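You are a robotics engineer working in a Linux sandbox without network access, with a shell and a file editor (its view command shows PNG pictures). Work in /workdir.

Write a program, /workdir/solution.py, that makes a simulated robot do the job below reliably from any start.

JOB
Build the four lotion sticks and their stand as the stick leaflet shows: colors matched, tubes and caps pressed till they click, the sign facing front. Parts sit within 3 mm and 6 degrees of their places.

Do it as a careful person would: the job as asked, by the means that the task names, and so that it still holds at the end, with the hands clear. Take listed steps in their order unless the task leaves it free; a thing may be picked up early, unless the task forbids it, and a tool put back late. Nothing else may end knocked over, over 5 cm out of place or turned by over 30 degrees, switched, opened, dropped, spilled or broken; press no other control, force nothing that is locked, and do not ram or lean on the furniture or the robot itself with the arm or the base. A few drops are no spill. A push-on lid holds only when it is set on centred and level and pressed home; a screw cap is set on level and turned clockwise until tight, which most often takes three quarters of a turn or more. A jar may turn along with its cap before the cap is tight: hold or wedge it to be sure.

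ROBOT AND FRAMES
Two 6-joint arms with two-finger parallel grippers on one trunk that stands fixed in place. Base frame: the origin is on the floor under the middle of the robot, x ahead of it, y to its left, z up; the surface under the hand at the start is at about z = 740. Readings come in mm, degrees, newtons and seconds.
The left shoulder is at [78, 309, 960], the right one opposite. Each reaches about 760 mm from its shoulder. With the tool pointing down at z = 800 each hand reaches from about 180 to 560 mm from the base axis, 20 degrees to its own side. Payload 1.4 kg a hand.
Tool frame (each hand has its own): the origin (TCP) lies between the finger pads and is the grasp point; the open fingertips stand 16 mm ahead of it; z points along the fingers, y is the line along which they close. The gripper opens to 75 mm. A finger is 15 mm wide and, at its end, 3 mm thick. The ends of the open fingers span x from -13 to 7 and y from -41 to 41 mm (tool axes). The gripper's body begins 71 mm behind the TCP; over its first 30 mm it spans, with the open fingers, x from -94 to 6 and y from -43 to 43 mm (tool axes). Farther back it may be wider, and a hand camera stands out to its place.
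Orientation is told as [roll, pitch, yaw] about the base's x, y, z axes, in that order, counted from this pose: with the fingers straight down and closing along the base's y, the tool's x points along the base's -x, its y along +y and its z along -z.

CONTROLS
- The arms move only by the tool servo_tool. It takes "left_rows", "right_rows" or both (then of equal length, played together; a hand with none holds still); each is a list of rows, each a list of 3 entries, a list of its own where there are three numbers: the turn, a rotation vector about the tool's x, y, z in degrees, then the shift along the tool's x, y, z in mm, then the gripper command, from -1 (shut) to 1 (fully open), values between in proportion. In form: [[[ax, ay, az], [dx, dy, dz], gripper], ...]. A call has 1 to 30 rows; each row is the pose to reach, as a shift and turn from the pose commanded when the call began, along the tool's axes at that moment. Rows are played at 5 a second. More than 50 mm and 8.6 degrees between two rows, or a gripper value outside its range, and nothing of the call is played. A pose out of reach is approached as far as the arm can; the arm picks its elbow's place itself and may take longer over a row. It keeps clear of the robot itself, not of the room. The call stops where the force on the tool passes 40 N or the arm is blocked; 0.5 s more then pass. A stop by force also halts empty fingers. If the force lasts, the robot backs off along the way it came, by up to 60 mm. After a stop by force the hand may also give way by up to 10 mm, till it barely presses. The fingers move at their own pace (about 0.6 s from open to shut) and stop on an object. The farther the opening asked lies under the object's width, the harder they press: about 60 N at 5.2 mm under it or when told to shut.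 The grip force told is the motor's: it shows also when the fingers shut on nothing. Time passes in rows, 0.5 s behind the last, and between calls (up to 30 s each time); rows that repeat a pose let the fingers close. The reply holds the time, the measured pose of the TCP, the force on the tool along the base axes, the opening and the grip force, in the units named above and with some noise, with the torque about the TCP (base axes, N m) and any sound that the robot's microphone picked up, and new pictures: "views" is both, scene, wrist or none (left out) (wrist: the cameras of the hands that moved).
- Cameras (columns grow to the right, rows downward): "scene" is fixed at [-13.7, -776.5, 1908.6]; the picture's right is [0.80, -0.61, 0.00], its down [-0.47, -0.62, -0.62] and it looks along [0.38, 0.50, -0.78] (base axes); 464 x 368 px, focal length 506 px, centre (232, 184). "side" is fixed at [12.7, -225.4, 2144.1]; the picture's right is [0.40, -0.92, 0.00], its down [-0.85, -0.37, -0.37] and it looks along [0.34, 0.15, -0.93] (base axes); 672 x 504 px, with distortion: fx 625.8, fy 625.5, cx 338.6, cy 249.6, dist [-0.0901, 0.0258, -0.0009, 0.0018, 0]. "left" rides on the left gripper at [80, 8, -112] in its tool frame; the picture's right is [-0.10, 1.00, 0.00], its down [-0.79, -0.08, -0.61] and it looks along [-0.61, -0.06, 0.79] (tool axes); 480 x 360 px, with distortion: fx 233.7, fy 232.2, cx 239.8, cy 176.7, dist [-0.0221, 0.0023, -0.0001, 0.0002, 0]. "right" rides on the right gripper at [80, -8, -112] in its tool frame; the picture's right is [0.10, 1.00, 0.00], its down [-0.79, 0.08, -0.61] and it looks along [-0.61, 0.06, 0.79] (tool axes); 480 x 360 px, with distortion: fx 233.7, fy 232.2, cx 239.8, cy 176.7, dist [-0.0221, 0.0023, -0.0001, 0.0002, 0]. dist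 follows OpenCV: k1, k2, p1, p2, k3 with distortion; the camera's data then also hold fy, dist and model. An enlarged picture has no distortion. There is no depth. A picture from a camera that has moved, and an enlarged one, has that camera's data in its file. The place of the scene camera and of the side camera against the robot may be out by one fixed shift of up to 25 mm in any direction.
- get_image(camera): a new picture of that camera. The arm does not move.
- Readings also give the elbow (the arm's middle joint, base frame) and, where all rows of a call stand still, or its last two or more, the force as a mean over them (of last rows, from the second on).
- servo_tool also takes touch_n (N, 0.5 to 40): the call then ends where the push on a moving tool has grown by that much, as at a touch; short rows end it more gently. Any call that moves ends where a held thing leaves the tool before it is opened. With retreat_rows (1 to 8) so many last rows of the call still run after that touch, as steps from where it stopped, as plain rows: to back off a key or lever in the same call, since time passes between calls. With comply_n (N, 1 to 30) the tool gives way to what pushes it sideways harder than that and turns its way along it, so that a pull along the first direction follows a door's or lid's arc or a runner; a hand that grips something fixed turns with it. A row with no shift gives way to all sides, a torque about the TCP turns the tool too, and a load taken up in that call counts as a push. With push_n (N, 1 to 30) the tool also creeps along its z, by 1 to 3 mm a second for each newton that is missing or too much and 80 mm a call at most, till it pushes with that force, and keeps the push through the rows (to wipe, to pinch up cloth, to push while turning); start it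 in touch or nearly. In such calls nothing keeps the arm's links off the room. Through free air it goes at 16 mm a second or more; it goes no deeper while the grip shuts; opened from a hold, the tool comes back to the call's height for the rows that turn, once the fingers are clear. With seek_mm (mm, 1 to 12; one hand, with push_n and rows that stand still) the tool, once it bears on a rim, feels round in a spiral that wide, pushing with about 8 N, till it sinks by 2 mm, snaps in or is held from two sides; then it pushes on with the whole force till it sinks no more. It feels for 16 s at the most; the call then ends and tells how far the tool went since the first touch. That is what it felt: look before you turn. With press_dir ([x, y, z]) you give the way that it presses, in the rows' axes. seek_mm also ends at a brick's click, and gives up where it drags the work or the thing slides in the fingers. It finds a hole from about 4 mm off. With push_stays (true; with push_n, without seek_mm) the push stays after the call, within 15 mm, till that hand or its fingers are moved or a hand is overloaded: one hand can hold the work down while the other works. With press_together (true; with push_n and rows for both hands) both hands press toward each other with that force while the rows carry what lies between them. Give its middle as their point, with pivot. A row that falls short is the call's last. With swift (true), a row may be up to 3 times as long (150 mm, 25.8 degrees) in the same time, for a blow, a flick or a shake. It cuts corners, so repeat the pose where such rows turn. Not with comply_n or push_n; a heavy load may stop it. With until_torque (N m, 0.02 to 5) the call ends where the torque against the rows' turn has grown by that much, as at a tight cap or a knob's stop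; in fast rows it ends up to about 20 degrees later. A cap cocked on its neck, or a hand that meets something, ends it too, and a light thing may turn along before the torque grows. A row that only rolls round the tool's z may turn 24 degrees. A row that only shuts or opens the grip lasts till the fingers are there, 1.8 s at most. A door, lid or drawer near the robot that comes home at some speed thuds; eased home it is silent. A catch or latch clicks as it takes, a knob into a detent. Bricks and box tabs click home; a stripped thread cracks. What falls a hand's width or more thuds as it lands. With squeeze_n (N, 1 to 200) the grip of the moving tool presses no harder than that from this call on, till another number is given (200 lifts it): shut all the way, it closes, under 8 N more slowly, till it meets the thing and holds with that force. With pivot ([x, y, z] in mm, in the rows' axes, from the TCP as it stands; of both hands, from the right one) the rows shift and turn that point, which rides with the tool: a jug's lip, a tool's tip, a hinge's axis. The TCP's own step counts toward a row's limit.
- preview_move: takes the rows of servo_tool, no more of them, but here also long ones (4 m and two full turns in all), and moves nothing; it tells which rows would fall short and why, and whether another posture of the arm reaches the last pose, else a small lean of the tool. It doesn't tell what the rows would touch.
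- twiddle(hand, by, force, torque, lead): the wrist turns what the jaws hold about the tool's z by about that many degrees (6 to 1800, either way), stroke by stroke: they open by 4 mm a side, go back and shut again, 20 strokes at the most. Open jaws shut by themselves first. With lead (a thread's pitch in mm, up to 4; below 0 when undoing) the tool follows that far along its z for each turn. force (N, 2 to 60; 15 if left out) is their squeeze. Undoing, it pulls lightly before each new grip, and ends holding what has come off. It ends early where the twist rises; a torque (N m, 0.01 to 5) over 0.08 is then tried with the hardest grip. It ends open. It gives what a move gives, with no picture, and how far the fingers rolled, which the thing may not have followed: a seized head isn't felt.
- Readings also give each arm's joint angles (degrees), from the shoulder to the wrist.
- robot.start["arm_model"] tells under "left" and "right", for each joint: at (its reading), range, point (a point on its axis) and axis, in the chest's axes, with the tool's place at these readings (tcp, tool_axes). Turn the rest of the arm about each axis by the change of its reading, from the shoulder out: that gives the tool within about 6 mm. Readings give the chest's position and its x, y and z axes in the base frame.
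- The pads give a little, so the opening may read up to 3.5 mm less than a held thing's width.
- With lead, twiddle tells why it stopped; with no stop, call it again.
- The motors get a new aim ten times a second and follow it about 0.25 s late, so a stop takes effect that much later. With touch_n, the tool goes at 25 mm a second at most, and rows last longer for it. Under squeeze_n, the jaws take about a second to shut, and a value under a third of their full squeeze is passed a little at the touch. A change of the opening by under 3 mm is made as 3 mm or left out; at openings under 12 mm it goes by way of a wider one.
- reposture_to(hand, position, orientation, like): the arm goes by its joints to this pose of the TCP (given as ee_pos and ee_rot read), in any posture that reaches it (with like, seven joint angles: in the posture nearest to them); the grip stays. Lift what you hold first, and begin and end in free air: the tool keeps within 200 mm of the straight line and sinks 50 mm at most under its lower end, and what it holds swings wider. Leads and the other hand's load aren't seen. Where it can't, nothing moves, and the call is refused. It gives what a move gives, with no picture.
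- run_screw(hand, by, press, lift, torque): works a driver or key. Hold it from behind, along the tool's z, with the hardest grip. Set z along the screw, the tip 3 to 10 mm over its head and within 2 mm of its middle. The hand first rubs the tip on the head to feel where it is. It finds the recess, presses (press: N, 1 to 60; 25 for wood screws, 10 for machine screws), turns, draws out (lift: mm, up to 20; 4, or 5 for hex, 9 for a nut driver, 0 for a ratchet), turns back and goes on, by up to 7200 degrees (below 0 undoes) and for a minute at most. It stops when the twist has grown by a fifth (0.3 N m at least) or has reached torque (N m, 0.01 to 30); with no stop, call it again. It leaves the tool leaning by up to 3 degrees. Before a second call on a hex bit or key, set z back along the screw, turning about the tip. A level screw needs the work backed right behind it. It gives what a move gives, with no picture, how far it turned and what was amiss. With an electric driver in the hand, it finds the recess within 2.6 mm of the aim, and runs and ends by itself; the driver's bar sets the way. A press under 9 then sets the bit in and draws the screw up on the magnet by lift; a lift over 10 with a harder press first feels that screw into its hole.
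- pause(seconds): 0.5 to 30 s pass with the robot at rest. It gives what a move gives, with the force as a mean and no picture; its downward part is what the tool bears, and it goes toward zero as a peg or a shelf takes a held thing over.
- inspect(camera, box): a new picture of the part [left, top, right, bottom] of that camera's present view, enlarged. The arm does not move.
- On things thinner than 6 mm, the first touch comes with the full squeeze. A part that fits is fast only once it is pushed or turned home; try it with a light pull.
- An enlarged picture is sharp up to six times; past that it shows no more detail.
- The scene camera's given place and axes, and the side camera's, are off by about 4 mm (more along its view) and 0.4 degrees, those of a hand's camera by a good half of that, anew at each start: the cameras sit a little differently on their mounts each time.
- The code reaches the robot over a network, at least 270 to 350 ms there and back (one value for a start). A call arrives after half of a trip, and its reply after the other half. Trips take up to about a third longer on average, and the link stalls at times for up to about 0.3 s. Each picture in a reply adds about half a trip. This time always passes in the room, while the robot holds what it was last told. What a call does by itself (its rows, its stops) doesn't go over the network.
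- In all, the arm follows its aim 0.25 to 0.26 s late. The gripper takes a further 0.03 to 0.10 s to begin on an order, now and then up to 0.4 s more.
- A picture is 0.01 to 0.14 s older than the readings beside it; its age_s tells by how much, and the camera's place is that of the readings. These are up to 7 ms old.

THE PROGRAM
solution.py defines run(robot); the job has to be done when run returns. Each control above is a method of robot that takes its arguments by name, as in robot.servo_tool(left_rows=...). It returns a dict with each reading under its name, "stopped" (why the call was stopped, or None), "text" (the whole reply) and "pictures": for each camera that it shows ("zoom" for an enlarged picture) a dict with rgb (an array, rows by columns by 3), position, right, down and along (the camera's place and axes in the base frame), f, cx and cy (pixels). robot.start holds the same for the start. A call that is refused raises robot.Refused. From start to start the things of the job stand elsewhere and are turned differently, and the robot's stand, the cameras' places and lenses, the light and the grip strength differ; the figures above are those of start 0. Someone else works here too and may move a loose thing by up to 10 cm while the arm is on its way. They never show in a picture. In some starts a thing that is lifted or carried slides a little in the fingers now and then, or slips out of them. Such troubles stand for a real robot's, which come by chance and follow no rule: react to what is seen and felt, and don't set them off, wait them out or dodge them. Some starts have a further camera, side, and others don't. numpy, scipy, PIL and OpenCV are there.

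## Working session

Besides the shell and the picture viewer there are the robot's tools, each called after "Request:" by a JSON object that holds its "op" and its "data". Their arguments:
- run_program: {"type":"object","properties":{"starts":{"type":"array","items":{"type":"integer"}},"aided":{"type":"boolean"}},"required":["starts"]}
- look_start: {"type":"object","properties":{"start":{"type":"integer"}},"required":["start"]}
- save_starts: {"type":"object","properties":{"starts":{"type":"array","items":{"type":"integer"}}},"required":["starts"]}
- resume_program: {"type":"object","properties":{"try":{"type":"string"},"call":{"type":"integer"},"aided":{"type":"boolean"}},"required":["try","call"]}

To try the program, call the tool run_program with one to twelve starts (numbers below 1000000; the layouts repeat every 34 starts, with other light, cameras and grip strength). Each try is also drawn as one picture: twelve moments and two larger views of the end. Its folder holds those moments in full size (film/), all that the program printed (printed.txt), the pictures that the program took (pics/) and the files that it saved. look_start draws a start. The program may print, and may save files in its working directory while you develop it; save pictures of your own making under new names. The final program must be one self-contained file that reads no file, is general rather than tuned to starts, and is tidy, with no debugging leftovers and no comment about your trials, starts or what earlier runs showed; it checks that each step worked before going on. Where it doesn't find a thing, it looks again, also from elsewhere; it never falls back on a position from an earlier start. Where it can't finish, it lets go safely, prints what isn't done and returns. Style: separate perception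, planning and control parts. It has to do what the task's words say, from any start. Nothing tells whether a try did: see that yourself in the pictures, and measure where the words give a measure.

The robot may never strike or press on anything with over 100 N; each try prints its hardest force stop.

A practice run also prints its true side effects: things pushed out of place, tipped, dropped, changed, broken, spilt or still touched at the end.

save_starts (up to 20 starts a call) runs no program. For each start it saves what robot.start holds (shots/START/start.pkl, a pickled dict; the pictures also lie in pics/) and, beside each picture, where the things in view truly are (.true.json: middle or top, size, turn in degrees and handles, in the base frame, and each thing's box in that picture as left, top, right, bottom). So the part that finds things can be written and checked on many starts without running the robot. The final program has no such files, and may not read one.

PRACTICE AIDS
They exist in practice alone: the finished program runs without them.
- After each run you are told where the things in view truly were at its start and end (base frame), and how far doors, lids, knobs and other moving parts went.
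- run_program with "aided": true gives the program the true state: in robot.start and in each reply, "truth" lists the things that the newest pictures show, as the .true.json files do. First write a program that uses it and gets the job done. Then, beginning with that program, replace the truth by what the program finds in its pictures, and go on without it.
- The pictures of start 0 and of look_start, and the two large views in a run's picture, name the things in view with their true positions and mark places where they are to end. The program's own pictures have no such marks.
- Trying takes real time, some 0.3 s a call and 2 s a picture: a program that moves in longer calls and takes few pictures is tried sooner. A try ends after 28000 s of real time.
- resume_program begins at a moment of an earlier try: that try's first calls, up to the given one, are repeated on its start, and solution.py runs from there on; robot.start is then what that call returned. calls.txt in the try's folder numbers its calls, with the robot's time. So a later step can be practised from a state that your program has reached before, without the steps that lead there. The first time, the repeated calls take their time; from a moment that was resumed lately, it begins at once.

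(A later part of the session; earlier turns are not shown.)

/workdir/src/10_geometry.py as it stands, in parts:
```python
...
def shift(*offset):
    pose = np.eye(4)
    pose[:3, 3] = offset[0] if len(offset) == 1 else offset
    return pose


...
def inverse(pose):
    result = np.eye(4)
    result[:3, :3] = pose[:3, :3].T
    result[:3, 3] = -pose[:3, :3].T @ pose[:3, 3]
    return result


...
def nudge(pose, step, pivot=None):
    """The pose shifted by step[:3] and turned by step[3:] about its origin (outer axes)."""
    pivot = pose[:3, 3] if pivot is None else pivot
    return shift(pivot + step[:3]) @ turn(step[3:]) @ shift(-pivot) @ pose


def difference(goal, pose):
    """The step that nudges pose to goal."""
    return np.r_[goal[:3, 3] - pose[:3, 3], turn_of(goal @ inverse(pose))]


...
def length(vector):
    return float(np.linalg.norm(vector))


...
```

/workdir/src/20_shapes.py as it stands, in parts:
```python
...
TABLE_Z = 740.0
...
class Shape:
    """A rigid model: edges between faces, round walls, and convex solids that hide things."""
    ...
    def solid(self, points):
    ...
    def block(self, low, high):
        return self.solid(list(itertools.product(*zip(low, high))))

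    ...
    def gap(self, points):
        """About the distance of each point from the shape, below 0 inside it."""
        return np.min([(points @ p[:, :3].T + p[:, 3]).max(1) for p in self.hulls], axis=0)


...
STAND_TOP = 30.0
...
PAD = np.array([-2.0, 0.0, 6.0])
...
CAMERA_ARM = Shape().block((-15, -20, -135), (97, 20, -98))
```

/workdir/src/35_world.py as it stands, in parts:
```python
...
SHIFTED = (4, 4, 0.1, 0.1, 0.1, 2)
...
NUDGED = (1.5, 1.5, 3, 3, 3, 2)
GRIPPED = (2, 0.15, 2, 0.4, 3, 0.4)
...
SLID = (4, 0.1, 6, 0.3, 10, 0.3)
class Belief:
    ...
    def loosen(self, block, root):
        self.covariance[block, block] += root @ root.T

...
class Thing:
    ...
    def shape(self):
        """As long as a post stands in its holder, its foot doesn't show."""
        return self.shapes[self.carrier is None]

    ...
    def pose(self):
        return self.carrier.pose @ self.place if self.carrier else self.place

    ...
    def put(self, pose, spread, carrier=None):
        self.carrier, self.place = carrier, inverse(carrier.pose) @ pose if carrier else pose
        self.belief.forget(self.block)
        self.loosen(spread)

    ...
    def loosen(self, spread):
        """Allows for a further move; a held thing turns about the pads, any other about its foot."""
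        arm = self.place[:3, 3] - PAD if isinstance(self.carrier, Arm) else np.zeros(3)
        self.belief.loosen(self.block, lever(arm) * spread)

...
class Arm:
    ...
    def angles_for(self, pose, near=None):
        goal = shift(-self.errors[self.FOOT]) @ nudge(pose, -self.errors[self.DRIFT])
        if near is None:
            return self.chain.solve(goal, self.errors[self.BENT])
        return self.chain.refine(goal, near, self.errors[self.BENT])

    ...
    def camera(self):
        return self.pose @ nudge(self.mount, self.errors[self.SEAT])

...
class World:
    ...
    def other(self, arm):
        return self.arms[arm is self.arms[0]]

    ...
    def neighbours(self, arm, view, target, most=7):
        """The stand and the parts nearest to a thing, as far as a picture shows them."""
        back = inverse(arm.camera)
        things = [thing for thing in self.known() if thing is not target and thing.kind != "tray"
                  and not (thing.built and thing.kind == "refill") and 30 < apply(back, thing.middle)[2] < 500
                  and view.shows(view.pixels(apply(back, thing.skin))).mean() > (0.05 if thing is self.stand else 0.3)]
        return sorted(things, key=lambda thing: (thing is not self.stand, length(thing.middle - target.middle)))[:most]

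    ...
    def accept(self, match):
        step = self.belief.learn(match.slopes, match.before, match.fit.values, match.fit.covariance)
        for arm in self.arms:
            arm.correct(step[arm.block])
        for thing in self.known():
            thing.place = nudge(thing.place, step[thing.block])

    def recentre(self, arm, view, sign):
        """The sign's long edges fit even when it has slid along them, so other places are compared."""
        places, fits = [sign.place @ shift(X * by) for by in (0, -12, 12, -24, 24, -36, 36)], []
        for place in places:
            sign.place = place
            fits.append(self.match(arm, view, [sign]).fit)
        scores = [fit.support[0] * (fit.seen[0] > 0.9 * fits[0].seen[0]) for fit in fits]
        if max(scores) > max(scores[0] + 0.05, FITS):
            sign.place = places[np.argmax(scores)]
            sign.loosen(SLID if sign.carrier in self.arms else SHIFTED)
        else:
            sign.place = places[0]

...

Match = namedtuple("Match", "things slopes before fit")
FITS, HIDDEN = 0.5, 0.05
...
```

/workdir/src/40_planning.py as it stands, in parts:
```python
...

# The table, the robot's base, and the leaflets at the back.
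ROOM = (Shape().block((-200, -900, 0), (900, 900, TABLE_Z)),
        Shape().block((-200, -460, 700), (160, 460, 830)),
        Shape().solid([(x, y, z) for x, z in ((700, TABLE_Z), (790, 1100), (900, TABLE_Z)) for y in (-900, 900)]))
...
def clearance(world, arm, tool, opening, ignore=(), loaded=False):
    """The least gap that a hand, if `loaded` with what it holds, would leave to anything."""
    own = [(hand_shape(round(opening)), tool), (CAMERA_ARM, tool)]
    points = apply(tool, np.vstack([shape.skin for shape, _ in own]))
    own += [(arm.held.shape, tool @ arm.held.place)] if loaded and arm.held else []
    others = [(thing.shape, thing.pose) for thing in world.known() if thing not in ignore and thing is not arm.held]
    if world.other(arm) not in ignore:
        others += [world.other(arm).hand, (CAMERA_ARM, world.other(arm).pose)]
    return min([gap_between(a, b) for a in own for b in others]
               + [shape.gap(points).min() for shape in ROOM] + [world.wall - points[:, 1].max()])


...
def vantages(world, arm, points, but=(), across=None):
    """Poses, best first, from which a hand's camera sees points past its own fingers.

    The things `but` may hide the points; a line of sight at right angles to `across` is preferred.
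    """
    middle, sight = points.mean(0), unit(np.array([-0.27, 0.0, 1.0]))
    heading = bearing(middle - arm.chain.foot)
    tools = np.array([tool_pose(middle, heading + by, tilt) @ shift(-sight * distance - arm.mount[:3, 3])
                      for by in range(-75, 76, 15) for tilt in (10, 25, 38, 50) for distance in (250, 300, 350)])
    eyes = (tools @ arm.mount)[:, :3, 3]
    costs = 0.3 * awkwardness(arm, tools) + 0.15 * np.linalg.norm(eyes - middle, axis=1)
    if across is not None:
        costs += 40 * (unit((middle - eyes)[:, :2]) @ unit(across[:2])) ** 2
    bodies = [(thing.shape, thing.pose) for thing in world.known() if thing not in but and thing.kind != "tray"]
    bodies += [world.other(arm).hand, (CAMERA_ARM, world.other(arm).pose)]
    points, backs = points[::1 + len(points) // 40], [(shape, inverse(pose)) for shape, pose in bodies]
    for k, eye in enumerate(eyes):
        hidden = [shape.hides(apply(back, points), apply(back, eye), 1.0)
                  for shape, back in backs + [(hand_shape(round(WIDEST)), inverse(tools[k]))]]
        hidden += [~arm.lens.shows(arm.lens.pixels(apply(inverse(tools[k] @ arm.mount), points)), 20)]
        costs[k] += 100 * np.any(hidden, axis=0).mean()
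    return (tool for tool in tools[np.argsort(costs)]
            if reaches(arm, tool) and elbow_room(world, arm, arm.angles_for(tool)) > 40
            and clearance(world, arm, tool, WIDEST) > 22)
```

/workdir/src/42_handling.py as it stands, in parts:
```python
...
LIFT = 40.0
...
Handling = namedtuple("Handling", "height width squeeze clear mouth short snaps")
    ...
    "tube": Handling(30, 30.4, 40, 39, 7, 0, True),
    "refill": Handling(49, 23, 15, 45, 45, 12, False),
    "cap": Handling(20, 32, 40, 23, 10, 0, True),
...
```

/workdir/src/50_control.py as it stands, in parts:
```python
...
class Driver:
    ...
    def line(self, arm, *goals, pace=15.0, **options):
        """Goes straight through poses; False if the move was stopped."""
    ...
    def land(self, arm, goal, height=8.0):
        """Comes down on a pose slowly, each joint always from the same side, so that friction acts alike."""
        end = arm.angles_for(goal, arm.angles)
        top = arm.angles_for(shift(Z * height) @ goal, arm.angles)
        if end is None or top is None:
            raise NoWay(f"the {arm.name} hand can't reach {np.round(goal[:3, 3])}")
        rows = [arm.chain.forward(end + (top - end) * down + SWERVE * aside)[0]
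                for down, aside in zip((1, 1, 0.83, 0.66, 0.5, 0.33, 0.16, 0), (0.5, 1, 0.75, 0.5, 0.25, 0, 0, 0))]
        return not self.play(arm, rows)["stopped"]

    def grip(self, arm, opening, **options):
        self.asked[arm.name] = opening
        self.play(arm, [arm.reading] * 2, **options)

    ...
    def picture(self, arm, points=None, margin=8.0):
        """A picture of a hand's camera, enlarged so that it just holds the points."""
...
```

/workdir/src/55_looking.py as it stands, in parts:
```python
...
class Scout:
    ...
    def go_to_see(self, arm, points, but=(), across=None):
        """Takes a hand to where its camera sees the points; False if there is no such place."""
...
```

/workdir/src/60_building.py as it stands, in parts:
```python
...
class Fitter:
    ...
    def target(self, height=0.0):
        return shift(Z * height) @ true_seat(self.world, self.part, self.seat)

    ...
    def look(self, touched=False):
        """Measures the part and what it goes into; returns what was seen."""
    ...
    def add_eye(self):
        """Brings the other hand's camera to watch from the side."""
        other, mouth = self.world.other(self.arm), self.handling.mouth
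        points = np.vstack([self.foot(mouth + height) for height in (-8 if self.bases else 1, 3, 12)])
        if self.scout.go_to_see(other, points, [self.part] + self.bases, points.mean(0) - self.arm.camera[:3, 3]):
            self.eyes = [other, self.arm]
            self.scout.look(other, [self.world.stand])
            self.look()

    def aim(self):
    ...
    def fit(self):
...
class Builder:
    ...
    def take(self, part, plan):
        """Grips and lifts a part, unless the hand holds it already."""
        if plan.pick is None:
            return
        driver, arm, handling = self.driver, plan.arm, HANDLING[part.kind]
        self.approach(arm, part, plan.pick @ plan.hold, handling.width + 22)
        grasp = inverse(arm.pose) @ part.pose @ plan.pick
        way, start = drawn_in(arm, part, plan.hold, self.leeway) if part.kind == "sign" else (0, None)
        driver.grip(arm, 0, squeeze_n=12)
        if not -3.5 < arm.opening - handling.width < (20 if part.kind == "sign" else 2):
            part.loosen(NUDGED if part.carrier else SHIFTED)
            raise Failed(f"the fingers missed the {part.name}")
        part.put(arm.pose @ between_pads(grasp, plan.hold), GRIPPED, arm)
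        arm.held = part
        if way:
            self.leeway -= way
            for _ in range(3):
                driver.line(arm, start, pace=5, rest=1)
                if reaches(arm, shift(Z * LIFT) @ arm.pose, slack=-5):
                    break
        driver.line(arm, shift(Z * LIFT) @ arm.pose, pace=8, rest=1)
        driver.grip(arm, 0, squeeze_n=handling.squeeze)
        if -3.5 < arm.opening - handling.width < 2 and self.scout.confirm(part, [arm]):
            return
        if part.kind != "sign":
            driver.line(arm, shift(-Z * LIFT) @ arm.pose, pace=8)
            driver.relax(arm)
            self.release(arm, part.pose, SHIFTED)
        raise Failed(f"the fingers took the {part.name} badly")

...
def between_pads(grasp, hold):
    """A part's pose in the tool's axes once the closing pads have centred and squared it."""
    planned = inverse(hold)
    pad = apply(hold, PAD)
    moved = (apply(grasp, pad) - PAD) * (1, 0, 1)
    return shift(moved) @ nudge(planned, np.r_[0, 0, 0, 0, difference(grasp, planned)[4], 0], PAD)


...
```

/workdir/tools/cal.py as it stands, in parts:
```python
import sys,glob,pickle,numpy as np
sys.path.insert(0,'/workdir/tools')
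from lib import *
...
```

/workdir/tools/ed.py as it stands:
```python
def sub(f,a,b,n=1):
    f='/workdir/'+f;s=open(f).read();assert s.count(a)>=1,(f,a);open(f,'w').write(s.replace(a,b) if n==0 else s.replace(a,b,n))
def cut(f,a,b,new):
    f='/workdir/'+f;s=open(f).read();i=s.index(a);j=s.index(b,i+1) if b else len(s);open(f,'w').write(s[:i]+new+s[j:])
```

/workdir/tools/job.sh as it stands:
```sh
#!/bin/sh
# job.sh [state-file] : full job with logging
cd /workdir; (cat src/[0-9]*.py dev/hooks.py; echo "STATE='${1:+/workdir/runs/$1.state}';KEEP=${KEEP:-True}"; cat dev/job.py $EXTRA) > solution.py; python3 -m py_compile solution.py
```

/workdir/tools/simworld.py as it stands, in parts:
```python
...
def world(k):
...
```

```bash
cd /workdir && cat src/20_shapes.py src/30_vision.py; cat dev/hooks.py dev/job.py
```

```text
# ======================================================================================
# Perception 1: what the things look like
# ======================================================================================

TABLE_Z = 740.0
TRAY_Z = 745.0
COLOURS = ("purple", "green", "orange", "blue")

# Typical RGB of each material, lit from above and in shade, and how much its gloss varies its colour.
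MATERIALS = {
    "purple": ((140, 106, 195), (40, 35, 57), 0.35),
    "green": ((84, 150, 84), (30, 50, 33), 0.35),
    "orange": ((225, 135, 62), (64, 41, 21), 0.35),
    "blue": ((72, 132, 205), (24, 41, 59), 0.35),
    "pale purple": ((190, 176, 218), (77, 74, 92), 0.2),
    "pale green": ((180, 218, 162), (79, 98, 69), 0.2),
    "pale orange": ((221, 192, 136), (94, 80, 54), 0.2),
    "pale blue": ((161, 199, 219), (73, 95, 106), 0.2),
    "wood": ((175, 140, 90), (53, 48, 30), 0.25),
    "ochre": ((170, 138, 55), (66, 52, 16), 0.6),
    "paper": ((205, 210, 195), (65, 69, 61), 0.2),
    "grey": ((170, 180, 178), (65, 71, 68), 0.2),
    "tray": ((157, 176, 178), (83, 92, 93), 0.2),
    "mat": ((115, 146, 130), (62, 80, 71), 0.2),
}
MATERIAL = {name: index for index, name in enumerate(MATERIALS)}
HOLE = len(MATERIALS)
ANYTHING = HOLE + 1

# Points on visible edges: `across` leads from the `inner` material to the `outer` one, and
# `fade` is +1 where the outer side is the darker one, -1 where it is the lighter one.
Contour = namedtuple("Contour", "points along across inner outer fade")


def pick(contour, which):
    return Contour(*(field[which] for field in contour))


class Shape:
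    """A rigid model: edges between faces, round walls, and convex solids that hide things."""

    SPACING = 2.0

    def __init__(self):
        self.edges = []
        self.walls = []
        self.hulls = []
        self.skin = np.zeros((0, 3))

    def solid(self, points):
        points = np.array(points, float)
        hull = ConvexHull(points)
        self.hulls.append(hull.equations[np.unique(hull.equations.round(3), axis=0, return_index=True)[1]])
        skin = np.vstack([points, self.skin] + [np.linspace(a, b, int(length(a - b) / 6) + 2)
                                                for face in hull.simplices
                                                for a, b in itertools.combinations(points[face], 2)])
        self.skin = skin[np.unique(np.round(skin / 5), axis=0, return_index=True)[1]]
        self.middle = (skin.min(0) + skin.max(0)) / 2
        self.radius = np.linalg.norm(skin - self.middle, axis=1).max()
        return self

    def block(self, low, high):
        return self.solid(list(itertools.product(*zip(low, high))))

    def edge(self, points, along, normals, materials, across=None, convex=True, faint=False):
        first, second = (np.broadcast_to(n, points.shape) for n in normals)
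        if across is None:
            across = unit(second - first) * (1 if convex else -1)
        fields = [points, along, across, first, second,
                  [MATERIAL.get(m, m) for m in materials] + [convex + 2 * faint]]
        self.edges.append(np.hstack([np.broadcast_to(f, points.shape) for f in fields]))

    def line(self, start, end, normals, materials, across=None, margin=1.0):
        start, end = np.array(start, float), np.array(end, float)
        along = unit(end - start)
        count = max(2, int(length(end - start) / self.SPACING), min(int(1.5 * length(end - start)), 24))
        points = np.linspace(start + margin * along, end - margin * along, count)
        self.edge(points, along, normals, materials, across)

    def ring(self, radius):
        angles = np.linspace(0, 2 * np.pi, max(12, int(2 * np.pi * radius / 1.5)), endpoint=False)
        outward = np.stack([np.cos(angles), np.sin(angles), 0 * angles], 1)
        return outward, np.cross(Z, outward)

    def patch(self, middle, half_a, half_b, materials):
        """A flat rectangle of one material in another, facing along half_a x half_b."""
        middle, half_a, half_b = (np.array(v, float) for v in (middle, half_a, half_b))
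        normal = unit(np.cross(half_a, half_b))
        for out, side in ((half_a, half_b), (-half_a, half_b), (half_b, half_a), (-half_b, half_a)):
            self.line(middle + out - side, middle + out + side, (normal, normal), materials, unit(out))

    def box(self, low, high, material):
        bounds = np.array([low, high], float)
        for a, b in itertools.combinations(range(3), 2):
            for i, j in itertools.product((0, 1), repeat=2):
                start, end = bounds.copy()
                start[a] = end[a] = bounds[i, a]
                start[b] = end[b] = bounds[j, b]
                normals = (np.eye(3)[a] * (2 * i - 1), np.eye(3)[b] * (2 * j - 1))
                self.line(start, end, normals, (material, material))
        return self.block(low, high)

    def lathe(self, profile, faint=()):
        """A turned part from (radius, height, material from there on), bottom to top.

        Rims at the heights `faint` show only where they are part of the outline.
        """
        corners = np.array([point[:2] for point in profile], float)
        steps = unit(np.diff(corners, axis=0))
        normals = np.stack([steps[:, 1], -steps[:, 0]], 1)
        for k in range(1, len(profile) - 1):
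            outward, along = self.ring(corners[k, 0])
            faces = [outward * n[0] + Z * n[1] for n in normals[k - 1:k + 1]]
            across = unit(outward * (steps[k - 1, 0] + steps[k, 0]) + Z * (steps[k - 1, 1] + steps[k, 1]))
            self.edge(outward * corners[k, 0] + Z * corners[k, 1], along, faces,
                      (profile[k - 1][2], profile[k][2]), across, steps[k] @ normals[k - 1] < 1e-6,
                      corners[k, 1] in faint)
        for (r0, z0, material), (r1, z1, _) in zip(profile, profile[1:]):
            if r0 == r1 and z1 > z0:
                self.walls.append((r0, z0, z1, MATERIAL[material]))
                outward = self.ring(4.0)[0]
                self.solid(np.vstack([outward * r0 + Z * z0, outward * r0 + Z * z1]))
        return self

    def above(self, height):
        """A copy without the edges below a height."""
        shape = copy.copy(self)
        shape.edges = [edges[edges[:, 2] > height] for edges in self.edges]
        return shape

    def contour(self, eye, up):
        """The edges seen from `eye`; `eye` and the direction `up` are in the shape's axes."""
        if len(self.edges) > 1:
            self.edges = [np.vstack(self.edges)]
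        points, along, across, first, second, kind = np.split(self.edges[0], 6, axis=1)
        sight = unit(eye - points)
        sees_first, sees_second = (sight * first).sum(1) > 0.03, (sight * second).sum(1) > 0.03
        both = sees_first & sees_second & (kind[:, 2] < 2)
        outline = (sees_first ^ sees_second) & (kind[:, 2] % 2 > 0)
        fade = np.where(both, np.maximum(first @ up, 0) - np.maximum(second @ up, 0), 0)
        alike = kind[:, 0] == kind[:, 1]
        parts = [pick(Contour(points, along, np.where(both[:, None], across, unit(first + second)),
                              np.where(sees_first, kind[:, 0], kind[:, 1]).astype(int),
                              np.where(both, kind[:, 1], ANYTHING).astype(int),
                              np.where(alike, np.sign(fade), 0)),
                      outline | (both & (~alike | (abs(fade) > 0.5))))]
        distance = length(eye[:2])
        for radius, low, high, material in self.walls:
            if distance > radius + 1:
                heights = np.linspace(low + 0.7, high - 0.7, max(2, int((high - low) / 1.5)))[:, None]
                ones = np.ones(len(heights), int)
                for side in (-1, 1):
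                    angle = np.arctan2(eye[1], eye[0]) + side * np.arccos(radius / distance)
                    outward = np.outer(ones, [np.cos(angle), np.sin(angle), 0])
                    parts.append(Contour(outward * radius + Z * heights, np.outer(ones, Z), outward,
                                         ones * material, ones * ANYTHING, ones * 0.0))
        contour = Contour(*map(np.concatenate, zip(*parts)))
        return pick(contour, ~self.hides(contour.points, eye, -0.2))

    def hides(self, points, eye, margin):
        """Which points this shape, grown by the margin, hides from the eye."""
        hidden = np.zeros(len(points), bool)
        sight = unit(eye - points)
        near = np.flatnonzero(np.linalg.norm(cross(self.middle - points, sight), axis=1)
                              < self.radius + 2 * abs(margin))
        for planes in self.hulls if len(near) else ():
            height = points[near] @ planes[:, :3].T + planes[:, 3] - margin
            rate = sight[near] @ planes[:, :3].T
            reach = -height / np.where(abs(rate) < 1e-9, 1e-9, rate)
            enter = np.where(rate <= -1e-9, reach, -np.inf).max(1)
            leave = np.where(rate > -1e-9, reach, np.inf).min(1)
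            hidden[near] |= (enter < leave) & (leave > max(0.0, 4 * margin))
        return hidden

    def gap(self, points):
        """About the distance of each point from the shape, below 0 inside it."""
        return np.min([(points @ p[:, :3].T + p[:, 3]).max(1) for p in self.hulls], axis=0)


# The stand's axes: x along the row of wells from purple to blue, y to the back, z from its foot.
STAND_TOP = 30.0
WELL_DEPTH = 7.0
SOCKET_DEPTH = 19.0
POST_HEIGHT = 150.0
SLOT_FLOOR = 100.0
HOLDER_HEIGHT = 22.0
WELLS = {colour: np.array([58.0 * k - 87.0, -12.0]) for k, colour in enumerate(COLOURS)}
SOCKETS = (np.array([-100.0, 35.0]), np.array([100.0, 35.0]))


def stand_shape(top=STAND_TOP, well=15.8, socket=8.5, strip=0.3, label=27.2):
    shape = Shape().box((-130, -55, 0), (130, 55, top), "wood")
    outward, along = shape.ring(well)
    for colour, (x, y) in WELLS.items():
        shape.edge(outward * well + (x, y, top), along, (Z, Z), ("wood", ANYTHING), -outward)
        for side in (-1, 1):
            end = np.array([x + side * label, -42, top + strip])
            shape.line(end - 8.5 * Y, end + 8.5 * Y, (Z, Z), (colour, ANYTHING), side * X)
    for x, y in SOCKETS:
        shape.patch((x, y, top), X * socket, Y * socket, (HOLE, "wood"))
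    return shape


def tray_shape(a=145.0, b=137.0, h=9.0):
    shape = Shape().block((-a, -b, 0), (a, b, TRAY_Z - TABLE_Z))
    for out, side in ((X * a, Y * b), (-X * a, Y * b), (Y * b, X * a), (-Y * b, X * a)):
        shape.line(out - side + Z * h, out + side + Z * h, (Z, Z), ("tray", "mat"), unit(out), 15)
        shape.block(out - side, out + side - 7 * unit(out) + Z * h)
    return shape


def dial_shape(c, r=15.0, h=16.0, rb=11.5, hb=23.0, ch=0.9, rs=2.7, hs=51.0, top=55.0):
    return Shape().lathe([(0, 0, c), (r, 0, c), (r, h, c), (rb, h, c), (rb, hb - ch, c), (rb - ch, hb, c),
                          (rs, hb, c), (rs, hs, c), (1.0, top, c), (0, top, c)], [top])


def tube_shape(c, r=15.2, z1=9.5, z2=31.5, hn=42.0, rn=13.5, ri=12.55, h=52.0):
    return Shape().lathe([(0, 0, HOLE), (ri, 0, c), (r, 0, c), (r, z1, "paper"), (r, z2, c), (r, hn, c),
                          (rn, hn, c), (rn, h, c), (ri, h, HOLE), (0, h, HOLE)], [hn, h])


def refill_shape(c, r=11.45, z1=10.9, h=58.0):
    c = "pale " + c
    return Shape().lathe([(0, 0, "grey"), (r, 0, "grey"), (r, z1, c), (r, h - 2, c), (r - 0.8, h, c), (0, h, c)], [h - 2])


def cap_shape(c, r=16.0, ch=1.4, ri=14.0, h=30.0):
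    return Shape().lathe([(0, 0, HOLE), (ri, 0, c), (r, 0, c), (r, h - ch, c), (r - ch, h, c), (0, h, c)])


def post_shape(a=8.0, h=POST_HEIGHT, slot=2.5, floor=SLOT_FLOOR, back=0.0):
    """The slot opens towards +x."""
    shape = Shape().box((-a, -a, 0), (a, a, h), "wood")
    shape.patch((a, 0, (h + floor) / 2), Y * slot, Z * (h - floor) / 2, (HOLE, "wood"))
    shape.patch(((a + back) / 2, 0, h), X * (a - back) / 2, Y * slot, (HOLE, "wood"))
    return shape


def sign_shape(a=99.0, t=2.0, h=60.0, strip=11.8):
    """The text faces -y."""
    shape = Shape().block((-a, -t, 0), (a, t, h))
    shape.line((-a, -t, strip), (a, -t, strip), (-Y, -Y), ("ochre", "paper"), Z)
    shape.line((-a, -t, h), (a, -t, h), (-Y, Z), ("paper", ANYTHING))
    shape.line((-a, t, h), (a, t, h), (Y, Z), ("wood", "wood"))
    for side, band in ((-1, "ochre"), (1, "wood")):
        shape.line((-a, side * t, 0), (a, side * t, 0), (side * Y, -Z), (band, "wood"))
        shape.line((side * a, t, 0), (side * a, t, h), (Y, side * X), ("wood", "wood"))
        for low, high, face in ((0, strip, "ochre"), (strip, h, "paper")):
            shape.line((side * a, -t, low), (side * a, -t, high), (-Y, side * X), (face, "wood"))
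    return shape


# The middle of the pads in the tool's axes.
PAD = np.array([-2.0, 0.0, 6.0])
# Sections of a finger: place along the tool's z, extent along x, thickness.
FINGER = ((16, -6, 5, 3), (0, -14, 6, 5), (-15, -28, 6, 8.5), (-30, -48, 6, 14), (-48, -88, 6, 22), (-66, -88, 6, 26))


@functools.lru_cache(None)
def hand_shape(opening):
    shape = Shape().block((-90, -48, -100), (-4, 48, -58)).block((-80, -35, -230), (-10, 35, -100))
    for side in (-1, 1):
        for sections in zip(FINGER, FINGER[1:]):
            shape.solid([(x, side * (opening / 2 + y), z) for z, back, front, thick in sections
                         for x in (back, front) for y in (0, thick)])
    return shape


CAMERA_ARM = Shape().block((-15, -20, -135), (97, 20, -98))

# ======================================================================================
# Perception 2: fitting shapes to pictures
# ======================================================================================


def tone(rgb):
    """Colours as (red against green, blue against green, brightness), all logarithmic."""
    level = np.log(np.maximum(np.asarray(rgb, np.float32), 0) + 10)
    red, green, blue = level[..., 0], level[..., 1], level[..., 2]
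    return np.stack([red - green, blue - green, (red + green + blue) / 3], -1)


TONES = tone([material[:2] for material in MATERIALS.values()])
GLOSS = np.array([material[2] for material in MATERIALS.values()], np.float32)
NEUTRAL = np.float32([-0.06, -0.02])
GLARE = tone((255, 255, 255))[2]
WARM, BOUNCE = np.float32([0.4, -0.92]), 0.25


def likeness(tones, material, bounce=0.0):
    """How well colours suit a material, 0 to 1; the brightness counts for little.

    `bounce` is how far light thrown back by wood may tint the shaded sides.
    """
    known = np.minimum(material, HOLE - 1)
    lit, shaded, light = TONES[known, 0], TONES[known, 1], tones[..., 2]
    blend = np.clip((light - lit[..., 2]) / (shaded - lit)[..., 2], 0, 1)[..., None]
    glare = np.clip((light - GLARE) / 0.2 + 1, 0, 1)
    expected = ((lit + blend * (shaded - lit))[..., :2] - NEUTRAL) * (1 - glare[..., None])
    vivid = np.linalg.norm(expected, axis=-1)
    hue = (expected + 1e-4) / np.linalg.norm(expected + 1e-4, axis=-1, keepdims=True)
    off = tones[..., :2] - NEUTRAL - expected
    off = off - np.clip(off @ WARM, 0, bounce * np.minimum(1, 2 * blend[..., 0]))[..., None] * WARM
< truncated lines 305-323 >
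...ght"], picture["down"], picture["along"]], 1)
        self.pose[:3, :3] = Rotation.from_matrix(axes).as_matrix()
        self.maps = {}

    def pixels(self, points):
        """Where points given in the camera's axes show."""
        depth = np.maximum(points[..., 2], 1.0)
        x, y = np.clip(points[..., 0] / depth, -1.6, 1.6), np.clip(points[..., 1] / depth, -1.6, 1.6)
        k1, k2, p1, p2, k3 = self.dist
        r2 = x * x + y * y
        radial = 1 + r2 * (k1 + r2 * (k2 + r2 * k3))
        bent = np.stack([x * radial + 2 * p1 * x * y + p2 * (r2 + 2 * x * x),
                         y * radial + 2 * p2 * x * y + p1 * (r2 + 2 * y * y)], -1)
        return bent * self.focal + self.centre

    def rays(self, pixels):
        flat = ((np.asarray(pixels, float) - self.centre) / self.focal).reshape(-1, 1, 2)
        straight = cv2.undistortPoints(flat, np.eye(3), self.dist)[:, 0]
        return np.hstack([straight, np.ones((len(straight), 1))])

    def shows(self, pixels, margin=3):
        return ((pixels >= margin) & (pixels <= self.size - 1 - margin)).all(-1)

    def sample(self, pixels):
        return cv2.remap(self.rgb, pixels.astype(np.float32), None, cv2.INTER_LINEAR,
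                         borderMode=cv2.BORDER_REPLICATE)

    def map(self, material):
        if material not in self.maps:
            self.maps[material] = likeness(tone(self.rgb), material).astype(np.float32)
        return self.maps[material]


def visible_contour(view, shape, pose, up, others):
    """A shape's edges in a view, and what share of all they are; poses and `up` are in the camera's axes."""
    contour = shape.contour(inverse(pose)[:3, 3], pose[:3, :3].T @ up)
    points = apply(pose, contour.points)
    keep = view.shows(view.pixels(points)) & (points[:, 2] > 20)
    for other, where in others:
        back = inverse(where)
        keep[keep] = ~other.hides(apply(back, points[keep]), back[:3, 3], 1.0)
    return pick(contour, keep), keep.sum() / max(1, len(keep))


def trace(view, contour, pose):
    """The pixels of a contour, its normals in the picture, and each point's share of its length."""
    pixels, ahead, beside = (view.pixels(apply(pose, contour.points + 0.1 * step))
                             for step in (0, contour.along, contour.across))
    normals = unit((ahead - pixels)[:, ::-1] * (1, -1))
    normals *= np.sign(((beside - pixels) * normals).sum(1))[:, None]
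    return pixels, normals, np.minimum(1.0, np.linalg.norm(ahead - pixels, axis=1) * 5)


def edge_candidates(view, contour, pixels, normals, reach, count=4):
    """For each contour point, the offsets of the edges near it and how well they suit it."""
    side = 8
    steps = np.arange(-2 * int(reach) - side, 2 * int(reach) + side + 1) * 0.5
    lines = pixels[:, None] + steps[None, :, None] * normals[:, None]
    beside = (normals[:, ::-1] * (1, -1))[:, None]
    profile = (view.sample(lines - beside) + view.sample(lines) + view.sample(lines + beside)) / 3

    def moved(values, by):
        return values[:, side + by:values.shape[1] - side + by]

    before, peak, after = (np.linalg.norm(moved(profile, k + 2) - moved(profile, k - 2), axis=2) for k in (-1, 0, 1))
    contrast = peak / (moved(profile, 0).mean(2) + 30)
    weight = (peak >= before) & (peak > after) & view.shows(moved(lines, 0), 2)
    weight = weight * contrast ** 2 / (contrast ** 2 + 0.08 ** 2)
    tones, second = tone(profile), contour.outer[:, None]
    inner, outer = likeness(tones, contour.inner[:, None], BOUNCE), likeness(tones, second, BOUNCE)
    darker = moved(tones[..., 2], -4) - moved(tones[..., 2], 4)
    weight *= np.maximum(moved(inner, -4), moved(inner, -8)) * np.maximum(moved(outer, 4), moved(outer, 8))
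    weight *= np.where(second == ANYTHING, 1 - 0.7 * moved(inner, 6) * np.exp(-(darker / 0.4) ** 2), 1)
    fade = contour.fade[:, None] + (second == HOLE) - (contour.inner[:, None] == HOLE) * 1.0
    weight *= np.where(fade == 0, 1, np.clip(darker * fade / 0.1, 0, 1))
    offsets = steps[side:-side] + 0.25 * (before - after) / np.minimum(before - 2 * peak + after, -1e-6)
    best = np.argsort(-weight, axis=1)[:, :count]
    return np.take_along_axis(offsets, best, 1), np.take_along_axis(weight, best, 1)


# `support` tells for each shape what share of its visible contour lies on fitting edges,
# and `seen` what share of its contour is visible.
Fit = namedtuple("Fit", "values covariance support seen")
Layer = namedtuple("Layer", "view shape pose up")


def fit_shapes(layers_of, spread, hidden_by=(), reach=8, start=None):
    """Finds the values for which the layers, layers_of(values), lie on the pictures' edges.

    `spread` is the values' covariance about zero before looking. The shapes of one view hide each
    other; `hidden_by` lists further (shape, pose in the camera's axes) that only hide.
    """
    spread = np.asarray(spread, float)
    prior = np.linalg.inv(np.diag(spread ** 2) if spread.ndim == 1 else spread)
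    values = np.zeros(len(prior)) if start is None else np.array(start, float)
    for radius in (reach, max(4, reach / 2), 3, 2):
        layers = layers_of(values)
        moved = [layers_of(values + 0.01 * step) for step in np.eye(len(values))]
        rows, seen = [], np.zeros(len(layers))
        for k, layer in enumerate(layers):
            others = [(o.shape, o.pose) for o in layers if o is not layer and o.view is layer.view]
            contour, seen[k] = visible_contour(*layer, others + list(hidden_by))
            if len(contour.points):
                pixels, normals, share = trace(layer.view, contour, layer.pose)
                slopes = [0 * share if np.array_equal(m[k].pose, layer.pose) else
                          ((layer.view.pixels(apply(m[k].pose, contour.points)) - pixels) * normals).sum(1) / 0.01
                          for m in moved]
                rows.append((np.stack(slopes, 1), *edge_candidates(layer.view, contour, pixels, normals, radius),
                             share, np.full(len(share), k)))
        if not rows:
            return Fit(values, np.linalg.inv(prior), seen, seen)
        slopes, offsets, suits, share, owner = map(np.concatenate, zip(*rows))
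        step = np.zeros(len(values))
        for width in np.geomspace(radius / 2, max(0.6, radius / 5), 6):
            pull = suits * np.exp(-0.5 * ((offsets - (slopes @ step)[:, None]) / width) ** 2)
            target = (pull * offsets).sum(1) / (pull.sum(1) + 1e-9)
            trust = pull.sum(1) / (pull.sum(1) + 0.15)
            weight = trust * share / (2.0 + width ** 2)
            information = slopes.T @ (slopes * weight[:, None]) + prior
            step = np.linalg.solve(information, slopes.T @ (weight * target) - prior @ values)
        values = values + step
    close = suits * np.exp(-0.5 * (offsets - (slopes @ step)[:, None]) ** 2)
    support = np.bincount(owner, share * np.minimum(1, close.max(1) / 0.3), len(layers))
    support = support / (np.bincount(owner, share, len(layers)) + 6)
    return Fit(values, np.linalg.inv(information), support, seen)



# ---------------------------------------------------------------- development hooks
import pickle,time,os,sys,traceback
np.set_printoptions(precision=1,suppress=True,linewidth=220)
class Dev:
    n=0;calls=0;log=open('dev.txt','w');t=0;driver=None;last=None;truth={};keep=True;reply=None;F=0;loud=False
def T(x): return x[:3,3]
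def say(*a,loud=False):
    line=f'[{Dev.calls} {Dev.t:.0f}s] '+' '.join(str(x) for x in a)
    Dev.log.write(line+'\n');Dev.log.flush()
    if loud: print(line)
def short(n): return ''.join(w[0] for w in n.split()[:-1])+n.split()[-1][:3].title()
def draw_layers(layers,hidden):
    v=layers[0].view;im=np.ascontiguousarray((255*(np.clip(v.rgb,0,255)/255)**.8).astype(np.uint8)[...,::-1])
    for l in layers:
        c=visible_contour(*l,[(o.shape,o.pose) for o in layers if o is not l]+list(hidden))[0]
        if not len(c.points): continue
        px,n,sh=trace(v,c,l.pose);o,w=edge_candidates(v,c,px,n,2);s=np.minimum(1,(w*np.exp(-.5*o**2)).max(1)/.3)
        for p,k in zip(px,s): cv2.circle(im,tuple((p*16).astype(int)),14,(0,int(255*k),int(255*(1-k))) if k<.99 else (255,255,0),-1,cv2.LINE_AA,4)
    return im
_align=align_shapes
def align_shapes(layers_of,covariance,hidden_by):
    fit=_align(layers_of,covariance,hidden_by);Dev.n+=1
    L=layers_of(fit.values);names={id(t.shape):t.name for t in Dev.driver.world.things}
    nm=[names.get(id(l.shape),'?') for l in L]
    im=draw_layers(L,hidden_by);cv2.putText(im,f'{Dev.n} {nm[0]} {fit.support[0]:.2f}',(4,352),0,.55,(0,255,255),1,cv2.LINE_AA)
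    os.makedirs('fit',exist_ok=True);cv2.imwrite(f'fit/{Dev.n:04d}.jpg',im)
    say(f'  fit{Dev.n}',' '.join(f'{short(n)}:{s:.2f}' for n,s in zip(nm[:4],fit.support)),f'({len(nm)}) seen {fit.seen[0]:.2f}',fit.values[:6],fit.values[6:12])
    if Dev.last is not None and Dev.keep:
        pickle.dump(dict(pic=Dev.last,gain=Dev.gain,names=nm,poses=[l.pose for l in L],up=L[0].up,support=fit.support,seen=fit.seen,
             hidden=[(names.get(id(s),None),p) for s,p in hidden_by],openings=[a.opening for a in Dev.driver.world.arms]),open(f'fit/{Dev.n:04d}.pkl','wb'))
    return fit
_call=Driver.call
def call(self,name,**k):
    Dev.driver=self;q0={a.name:a.angles for a in self.world.arms};r0={a.name:a.reading for a in self.world.arms}
    r=_call(self,name,**k);Dev.calls+=1;Dev.t=r.get('t',Dev.t);Dev.reply=r
    if name in('inspect','get_image'):
        Dev.last=list(r['pictures'].values())[0];Dev.gain=[a.gain for a in self.world.arms if a.name==k['camera']][0]
    else:
        known=('t:','left_','right_','chest','left joints','right joints')
        extra=[l[:150] for l in r['text'].split('\n') if l and not l.startswith(known)]
        for a in self.world.arms:
            if a.name+'_rows' in k or k.get('hand')==a.name:
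                Dev.F=r[a.name+'_ft_force'];rows=k.get(a.name+'_rows',[[[0,0,0],[0,0,0],0]])
                goal=r0[a.name]@shift(rows[-1][1])@turn(rows[-1][0]);q=a.chain.refine(goal,a.angles)
                if q is not None: open('moves.txt','a').write(' '.join([str(Dev.calls),a.name[0],str(len(rows)),str(int(len(k)>1)),str(int(a.held is not None))]+[f'{x:.3f}' for x in (*q0[a.name],*q,*a.angles)])+'\n')
                say(f'  {a.name[0].upper()} n={len(rows)}',T(goal)-T(r0[a.name]),*[f'{x}={y}' for x,y in k.items() if 'rows' not in x and x!='press_dir'],'err',T(a.reading)-T(goal),'at',T(a.pose),'F',np.array(r[a.name+'_ft_force']),'w',a.opening,r[a.name+'_finger_force'],(r['stopped'] or '')[:90],*extra)
    return r
Driver.call=call
_init=Driver.__init__
def init(self,robot): Dev.driver=None;_init(self,robot);Dev.calls=2;Dev.driver=self
Driver.__init__=init
def show(world):
    for t in world.known(): say('   ',t.name,t.pose[:3,3],f'yaw {bearing(t.pose[:3,0]):.1f} lean {lean(t.pose):.1f}')
    for a in world.arms: say('   ',a.name,a.errors)
def rel(w,th): P=inverse(w.stand.pose)@th.pose;return f'{th.name} on stand {T(P)} lean {lean(P):.1f} yaw {bearing(P[:3,0]):.1f}'
def state_of(o): return {k:(('ref',v.name) if isinstance(v,(Thing,Arm)) else v) for k,v in o.__dict__.items() if k not in('belief','shapes','chain','lens')}
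def save(d,name):
    w=d.world
    pickle.dump(dict(calls=Dev.calls,cov=w.belief.covariance,things=[state_of(t) for t in w.things+w.arms],asked=d.asked,start=Dev.start,pics=Dev.pics),open(f'{name}.state','wb'))
    say('SAVED',name,'after call',Dev.calls)
def begin(robot,state=None):
    if state is None:
        Dev.start={k:v for k,v in robot.start.items() if k!='pictures'};Dev.pics={k:robot.start['pictures'][k] for k in('left','right')};return Driver(robot)
    s=pickle.load(open(state,'rb'));Dev.start,Dev.pics=s['start'],s['pics']
    d=Driver.__new__(Driver);d.robot=robot;d.world=w=World(s['start'],s['pics']);d.asked=s['asked'];d.sounds=[]
    by={t.name:t for t in w.things+w.arms};w.belief.covariance=s['cov']
    for t,v in zip(w.things+w.arms,s['things']): t.__dict__.update({k:(by[x[1]] if isinstance(x,tuple) and x and x[0]=='ref' else x) for k,x in v.items()})
    Dev.driver=d;Dev.calls=s['calls'];return d
def wrap_method(cls,name,after=None,before=None):
    f=getattr(cls,name)
    def g(self,*a,**k):
        if before: before(self,*a,**k)
        r=f(self,*a,**k)
        if after: after(self,r,*a,**k)
        return r
    setattr(cls,name,g)
class Stat: lands=dips=0;t0=0
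def _look(s,r,touched=False):
    m=difference(s.part.pose,s.target())
    say(sys._getframe(2).f_code.co_name,s.part.name,''.join(str(r.count(t)) for t in [s.part]+(s.bases or [s.world.stand])),m[:3],m[3:],'grasp',T(s.part.place),'F',np.array(Dev.F),*[f'lean {lean(t.place):.1f}' for t in s.bases])
wrap_method(Fitter,'look',_look)
def _inc(n):
    def f(*a,**k): setattr(Stat,n,getattr(Stat,n)+1)
    return f
wrap_method(Driver,'land',_inc('lands'));wrap_method(Fitter,'dip',_inc('dips'))
def _take(s,part,plan): say('=====',part.name,plan.arm.name,'tilt',round(180-lean(plan.hold)),'headings',round(bearing(-(part.pose@plan.hold)[:3,0])),round(bearing(-(plan.end@plan.hold)[:3,0])))
wrap_method(Builder,'take',lambda s,r,part,plan: say('held',T(part.place),turn_of(plan.hold@part.place),plan.arm.opening),_take)
def _placed(s,r,part,plan):
    say('PLACED',part.built,rel(s.world,part),'lands',Stat.lands,'dips',Stat.dips,f'cpu {time.process_time():.0f}');Stat.lands=Stat.dips=0;save(s.driver,part.name.replace(' ','_'))
wrap_method(Builder,'assemble',_placed)
wrap_method(Builder,'set_aside',lambda s,r,part:(say('ASIDE done',part.name,part.known and T(part.pose)),save(s.driver,f'aside{Dev.calls}')),lambda s,part:say('ASIDE',part.name))
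wrap_method(Scout,'find_slot',lambda s,r,arm,post:say('slot',post.name,r,round(yaw_of(post.place))))
_allows=Driver.allows
def allows(s,arm,path):
    r=_allows(s,arm,path);Dev.calls+=1
    if not r: say('  PREVIEW refused',arm.name,T(arm.pose),T(arm.pose_at(path[-1])))
    return r
Driver.allows=allows
wrap_method(Scout,'survey',lambda s,r:(show(s.world),save(s.driver,'survey')))
wrap_method(Builder,'drag_stand',lambda s,r:(say('DRAGGED',T(s.world.stand.pose),round(yaw_of(s.world.stand.pose))),save(s.driver,'stand')))
wrap_method(Builder,'recover',lambda s,r:save(s.driver,f'recover{Dev.calls}'),lambda s:say('TROUBLE',sys.exc_info()[1],[f.name for f in traceback.extract_tb(sys.exc_info()[2])][2:]))
wrap_method(Scout,'locate',None,lambda s,t:t.known or say('LOCATE',t.name,t.last_seen))
wrap_method(Scout,'find',lambda s,r,arm,view,t,*a:say('find',t.name,r,T(t.pose) if r else '',round(lean(t.pose)) if r else ''))
_run=run
def run(robot):
    Dev.keep=KEEP
    if STATE:
        d=begin(robot,STATE);Scout.balance_colours=Scout.survey=lambda s:None
    else: d=begin(robot)
    Driver.__new__=lambda c,r:d;Driver.__init__=lambda s,r:None
    try: _run(robot)
    except Exception: say(traceback.format_exc()[-600:],loud=True)
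    say('END');print(Dev.calls,'calls',f'{Dev.t:.0f}s cpu {time.process_time():.0f}')
```

```bash
cd /workdir && mkdir -p bak/src_046 && cp src/*.py bak/src_046/ && cat > /tmp/e1.py <<'EOF'
import sys; sys.path.insert(0,'/workdir/tools')
from ed import sub,cut
# 1 firm lift
sub('src/60_building.py','''        driver.line(arm, shift(Z * LIFT) @ arm.pose, pace=8, rest=1)
        driver.grip(arm, 0, squeeze_n=handling.squeeze)
''','''        firm = handling.squeeze / 2 if part.kind == "sign" else handling.squeeze
        driver.line(arm, shift(Z * LIFT) @ arm.pose, pace=8, rest=1, squeeze_n=firm)
        driver.grip(arm, 0, squeeze_n=handling.squeeze)
''')
sub('src/42_handling.py','"refill": Handling(49, 23, 15,','"refill": Handling(49, 23, 25,')
# 2, 3
cut('src/35_world.py','    def recentre(','Match = namedtuple','''    def recentre(self, arm, view, part, step):
        """Long edges fit even when a part has slid along them, so places some steps away are compared."""
        places, fits = [part.place @ shift(step * by) for by in (0, -1, 1, -2, 2, -3, 3)], []
        for place in places:
            part.place = place
            fits.append(self.match(arm, view, [part]).fit)
        scores = [fit.support[0] * (fit.seen[0] > 0.9 * fits[0].seen[0]) for fit in fits]
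        if max(scores) > max(scores[0] + 0.05, FITS):
            part.place = places[np.argmax(scores)]
            part.loosen(SLID if part.carrier in self.arms else SHIFTED)
        else:
            part.place = places[0]

    def measure(self, arm, view, target):
        """Refines a thing, its neighbours and the arm's errors from a picture.

        Returns the things that were seen, or none if that thing isn't at or near its place.
        A held part counts as having slid only if that fits clearly better.
        """
        if target.kind == "sign" and target.carrier is not self.stand:
            self.recentre(arm, view, target, 12 * X)
        elif target.kind == "post" and target.carrier is arm and target.pose[2, 3] > TABLE_Z + STAND_TOP + 5:
            self.recentre(arm, view, target, 7 * Z)
        covariance, place, held = self.belief.covariance.copy(), target.place, target.carrier in self.arms
        needed = FITS
        for attempt, swung in enumerate((0, 0, 10, -10, 20, -20) if held else (0, 0)):
            if attempt == 1:
                target.loosen(SLID if held else NUDGED if target.carrier else SHIFTED)
            target.place = nudge(place, np.r_[0, 0, 0, Y * swung], PAD)
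            match = self.match(arm, view, [target] + self.neighbours(arm, view, target))
            if match.fit.seen[0] < HIDDEN:
                break
            good = [target] + [thing for thing, support in zip(match.things[1:], match.fit.support[1:]) if support > FITS]
            if len(good) < len(match.things):
                match = self.match(arm, view, good)
            if match.fit.support[0] > needed:
                self.accept(match)
                return good
            if held and attempt == 0:
                needed = max(FITS + 0.1, match.fit.support[0] + 0.12)
        self.belief.covariance, target.place = covariance, place
        return []


''')
# 4
sub('src/40_planning.py','''    bodies += [world.other(arm).hand, (CAMERA_ARM, world.other(arm).pose)]
    points, backs''','''    bodies += [world.other(arm).hand, (CAMERA_ARM, world.other(arm).pose), (BASE, np.eye(4))]
    points, backs''')
cut('src/40_planning.py',"# The table, the robot's base",'MAST =','''TABLE = Shape().block((-200, -900, 0), (900, 900, TABLE_Z))
BASE = Shape().block((-200, -460, 700), (160, 460, 830))
LEAFLETS = Shape().solid([(x, y, z) for x, z in ((700, TABLE_Z), (790, 1100), (900, TABLE_Z)) for y in (-900, 900)])
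''')
sub('src/40_planning.py','for shape in ROOM]','for shape in (TABLE, BASE, LEAFLETS)]')
sub('src/40_planning.py','''
               + [shape.gap(points).min() for shape in (TABLE, BASE, LEAFLETS)] + [world.wall - points[:, 1].max()])''',''' + [world.wall - points[:, 1].max()]
               + [shape.gap(points).min() for shape in (TABLE, BASE, LEAFLETS)])''')
sub('src/60_building.py','''        if self.scout.go_to_see(other, points, [self.part] + self.bases, points.mean(0) - self.arm.camera[:3, 3]):
            self.eyes = [other, self.arm]
            self.scout.look(other, [self.world.stand])
            self.look()
''','''        if (self.scout.go_to_see(other, points, [self.part] + self.bases, points.mean(0) - self.arm.camera[:3, 3])
                and self.scout.look(other, [self.world.stand])):
            self.eyes = [other, self.arm]
            self.look()
''')
# 5
sub('src/50_control.py','''        end = arm.angles_for(goal, arm.angles)
        top =''','''        way = difference(shift(Z * height) @ goal, arm.pose)
        if length(way[:3]) > 25 or length(way[3:]) > 5:
            self.line(arm, shift(Z * height) @ goal, pace=8)
        end = arm.angles_for(goal, arm.angles)
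        top =''')
EOF
python3 /tmp/e1.py && grep -n "ROOM" src/*.py dev/hooks.py dev/job.py; KEEP=False tools/job.sh && cat tools/sum.py | head -40
```

```text
"""sum.py RUN : one line of retries per start, then the troubles"""
import re,glob,sys
for f in sorted(glob.glob(f'/workdir/runs/{sys.argv[1]}_*/dev.txt'),key=lambda f:int(f.split('start')[1].split('/')[0])):
    t=open(f).read();o=[]
    for m in re.finditer(r'PLACED (\w+) (?:(\w)\w* )?(\w+) on stand .*lands (\d+) dips (\d+)',t):
        if int(m[5])>1 or m[1]=='False' or int(m[4])>5: o.append(f"{m[2] or ''}{m[3]}:{m[4]}/{m[5]}{'' if m[1]=='True' else '!'}")
    print(f.split('/')[3][4:],'drags',t.count('DRAGGED'),'placed',t.count('PLACED True'),*o,'oor',t.count('out of reach'),'prev',t.count('PREVIEW'),'aside',t.count('ASIDE done'),'thud',t.count('thud'))
    for m in list(re.finditer(r'\[(\d+) \d+s\] TROUBLE (.*?) \[(.*)\]',t))[:int(sys.argv[2]) if len(sys.argv)>2 else 4]:
        print('     ',m[1],m[2],'<',*[x for x in re.findall(r"'(\w+)'",m[3]) if x not in('g','call','play','follow','place')][-3:])
```

```bash
cd /workdir && cat > /tmp/e2.py <<'EOF'
import sys; sys.path.insert(0,'/workdir/tools')
from ed import sub,cut
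sub('src/60_building.py','''        grasp = inverse(arm.pose) @ part.pose @ plan.pick
        way, start''','''        way, start''')
sub('src/60_building.py','''        part.put(arm.pose @ between_pads(grasp, plan.hold), GRIPPED, arm)
''','''        part.put(arm.pose @ between_pads(inverse(arm.pose) @ part.pose @ plan.pick, plan.hold), GRIPPED, arm)
''')
EOF
python3 /tmp/e2.py && KEEP=False tools/job.sh && ls runs | sed 's/_start/ /' | awk '{print $2}' | sort -n | uniq | tr '\n' ' '
```

```text
0 1 2 3 4 5 6 7 8 9 10 11 12 13 14 15 16 17 18 19 34 36 37 38 40 42 43 45 46 47 48 49 50 51 
```

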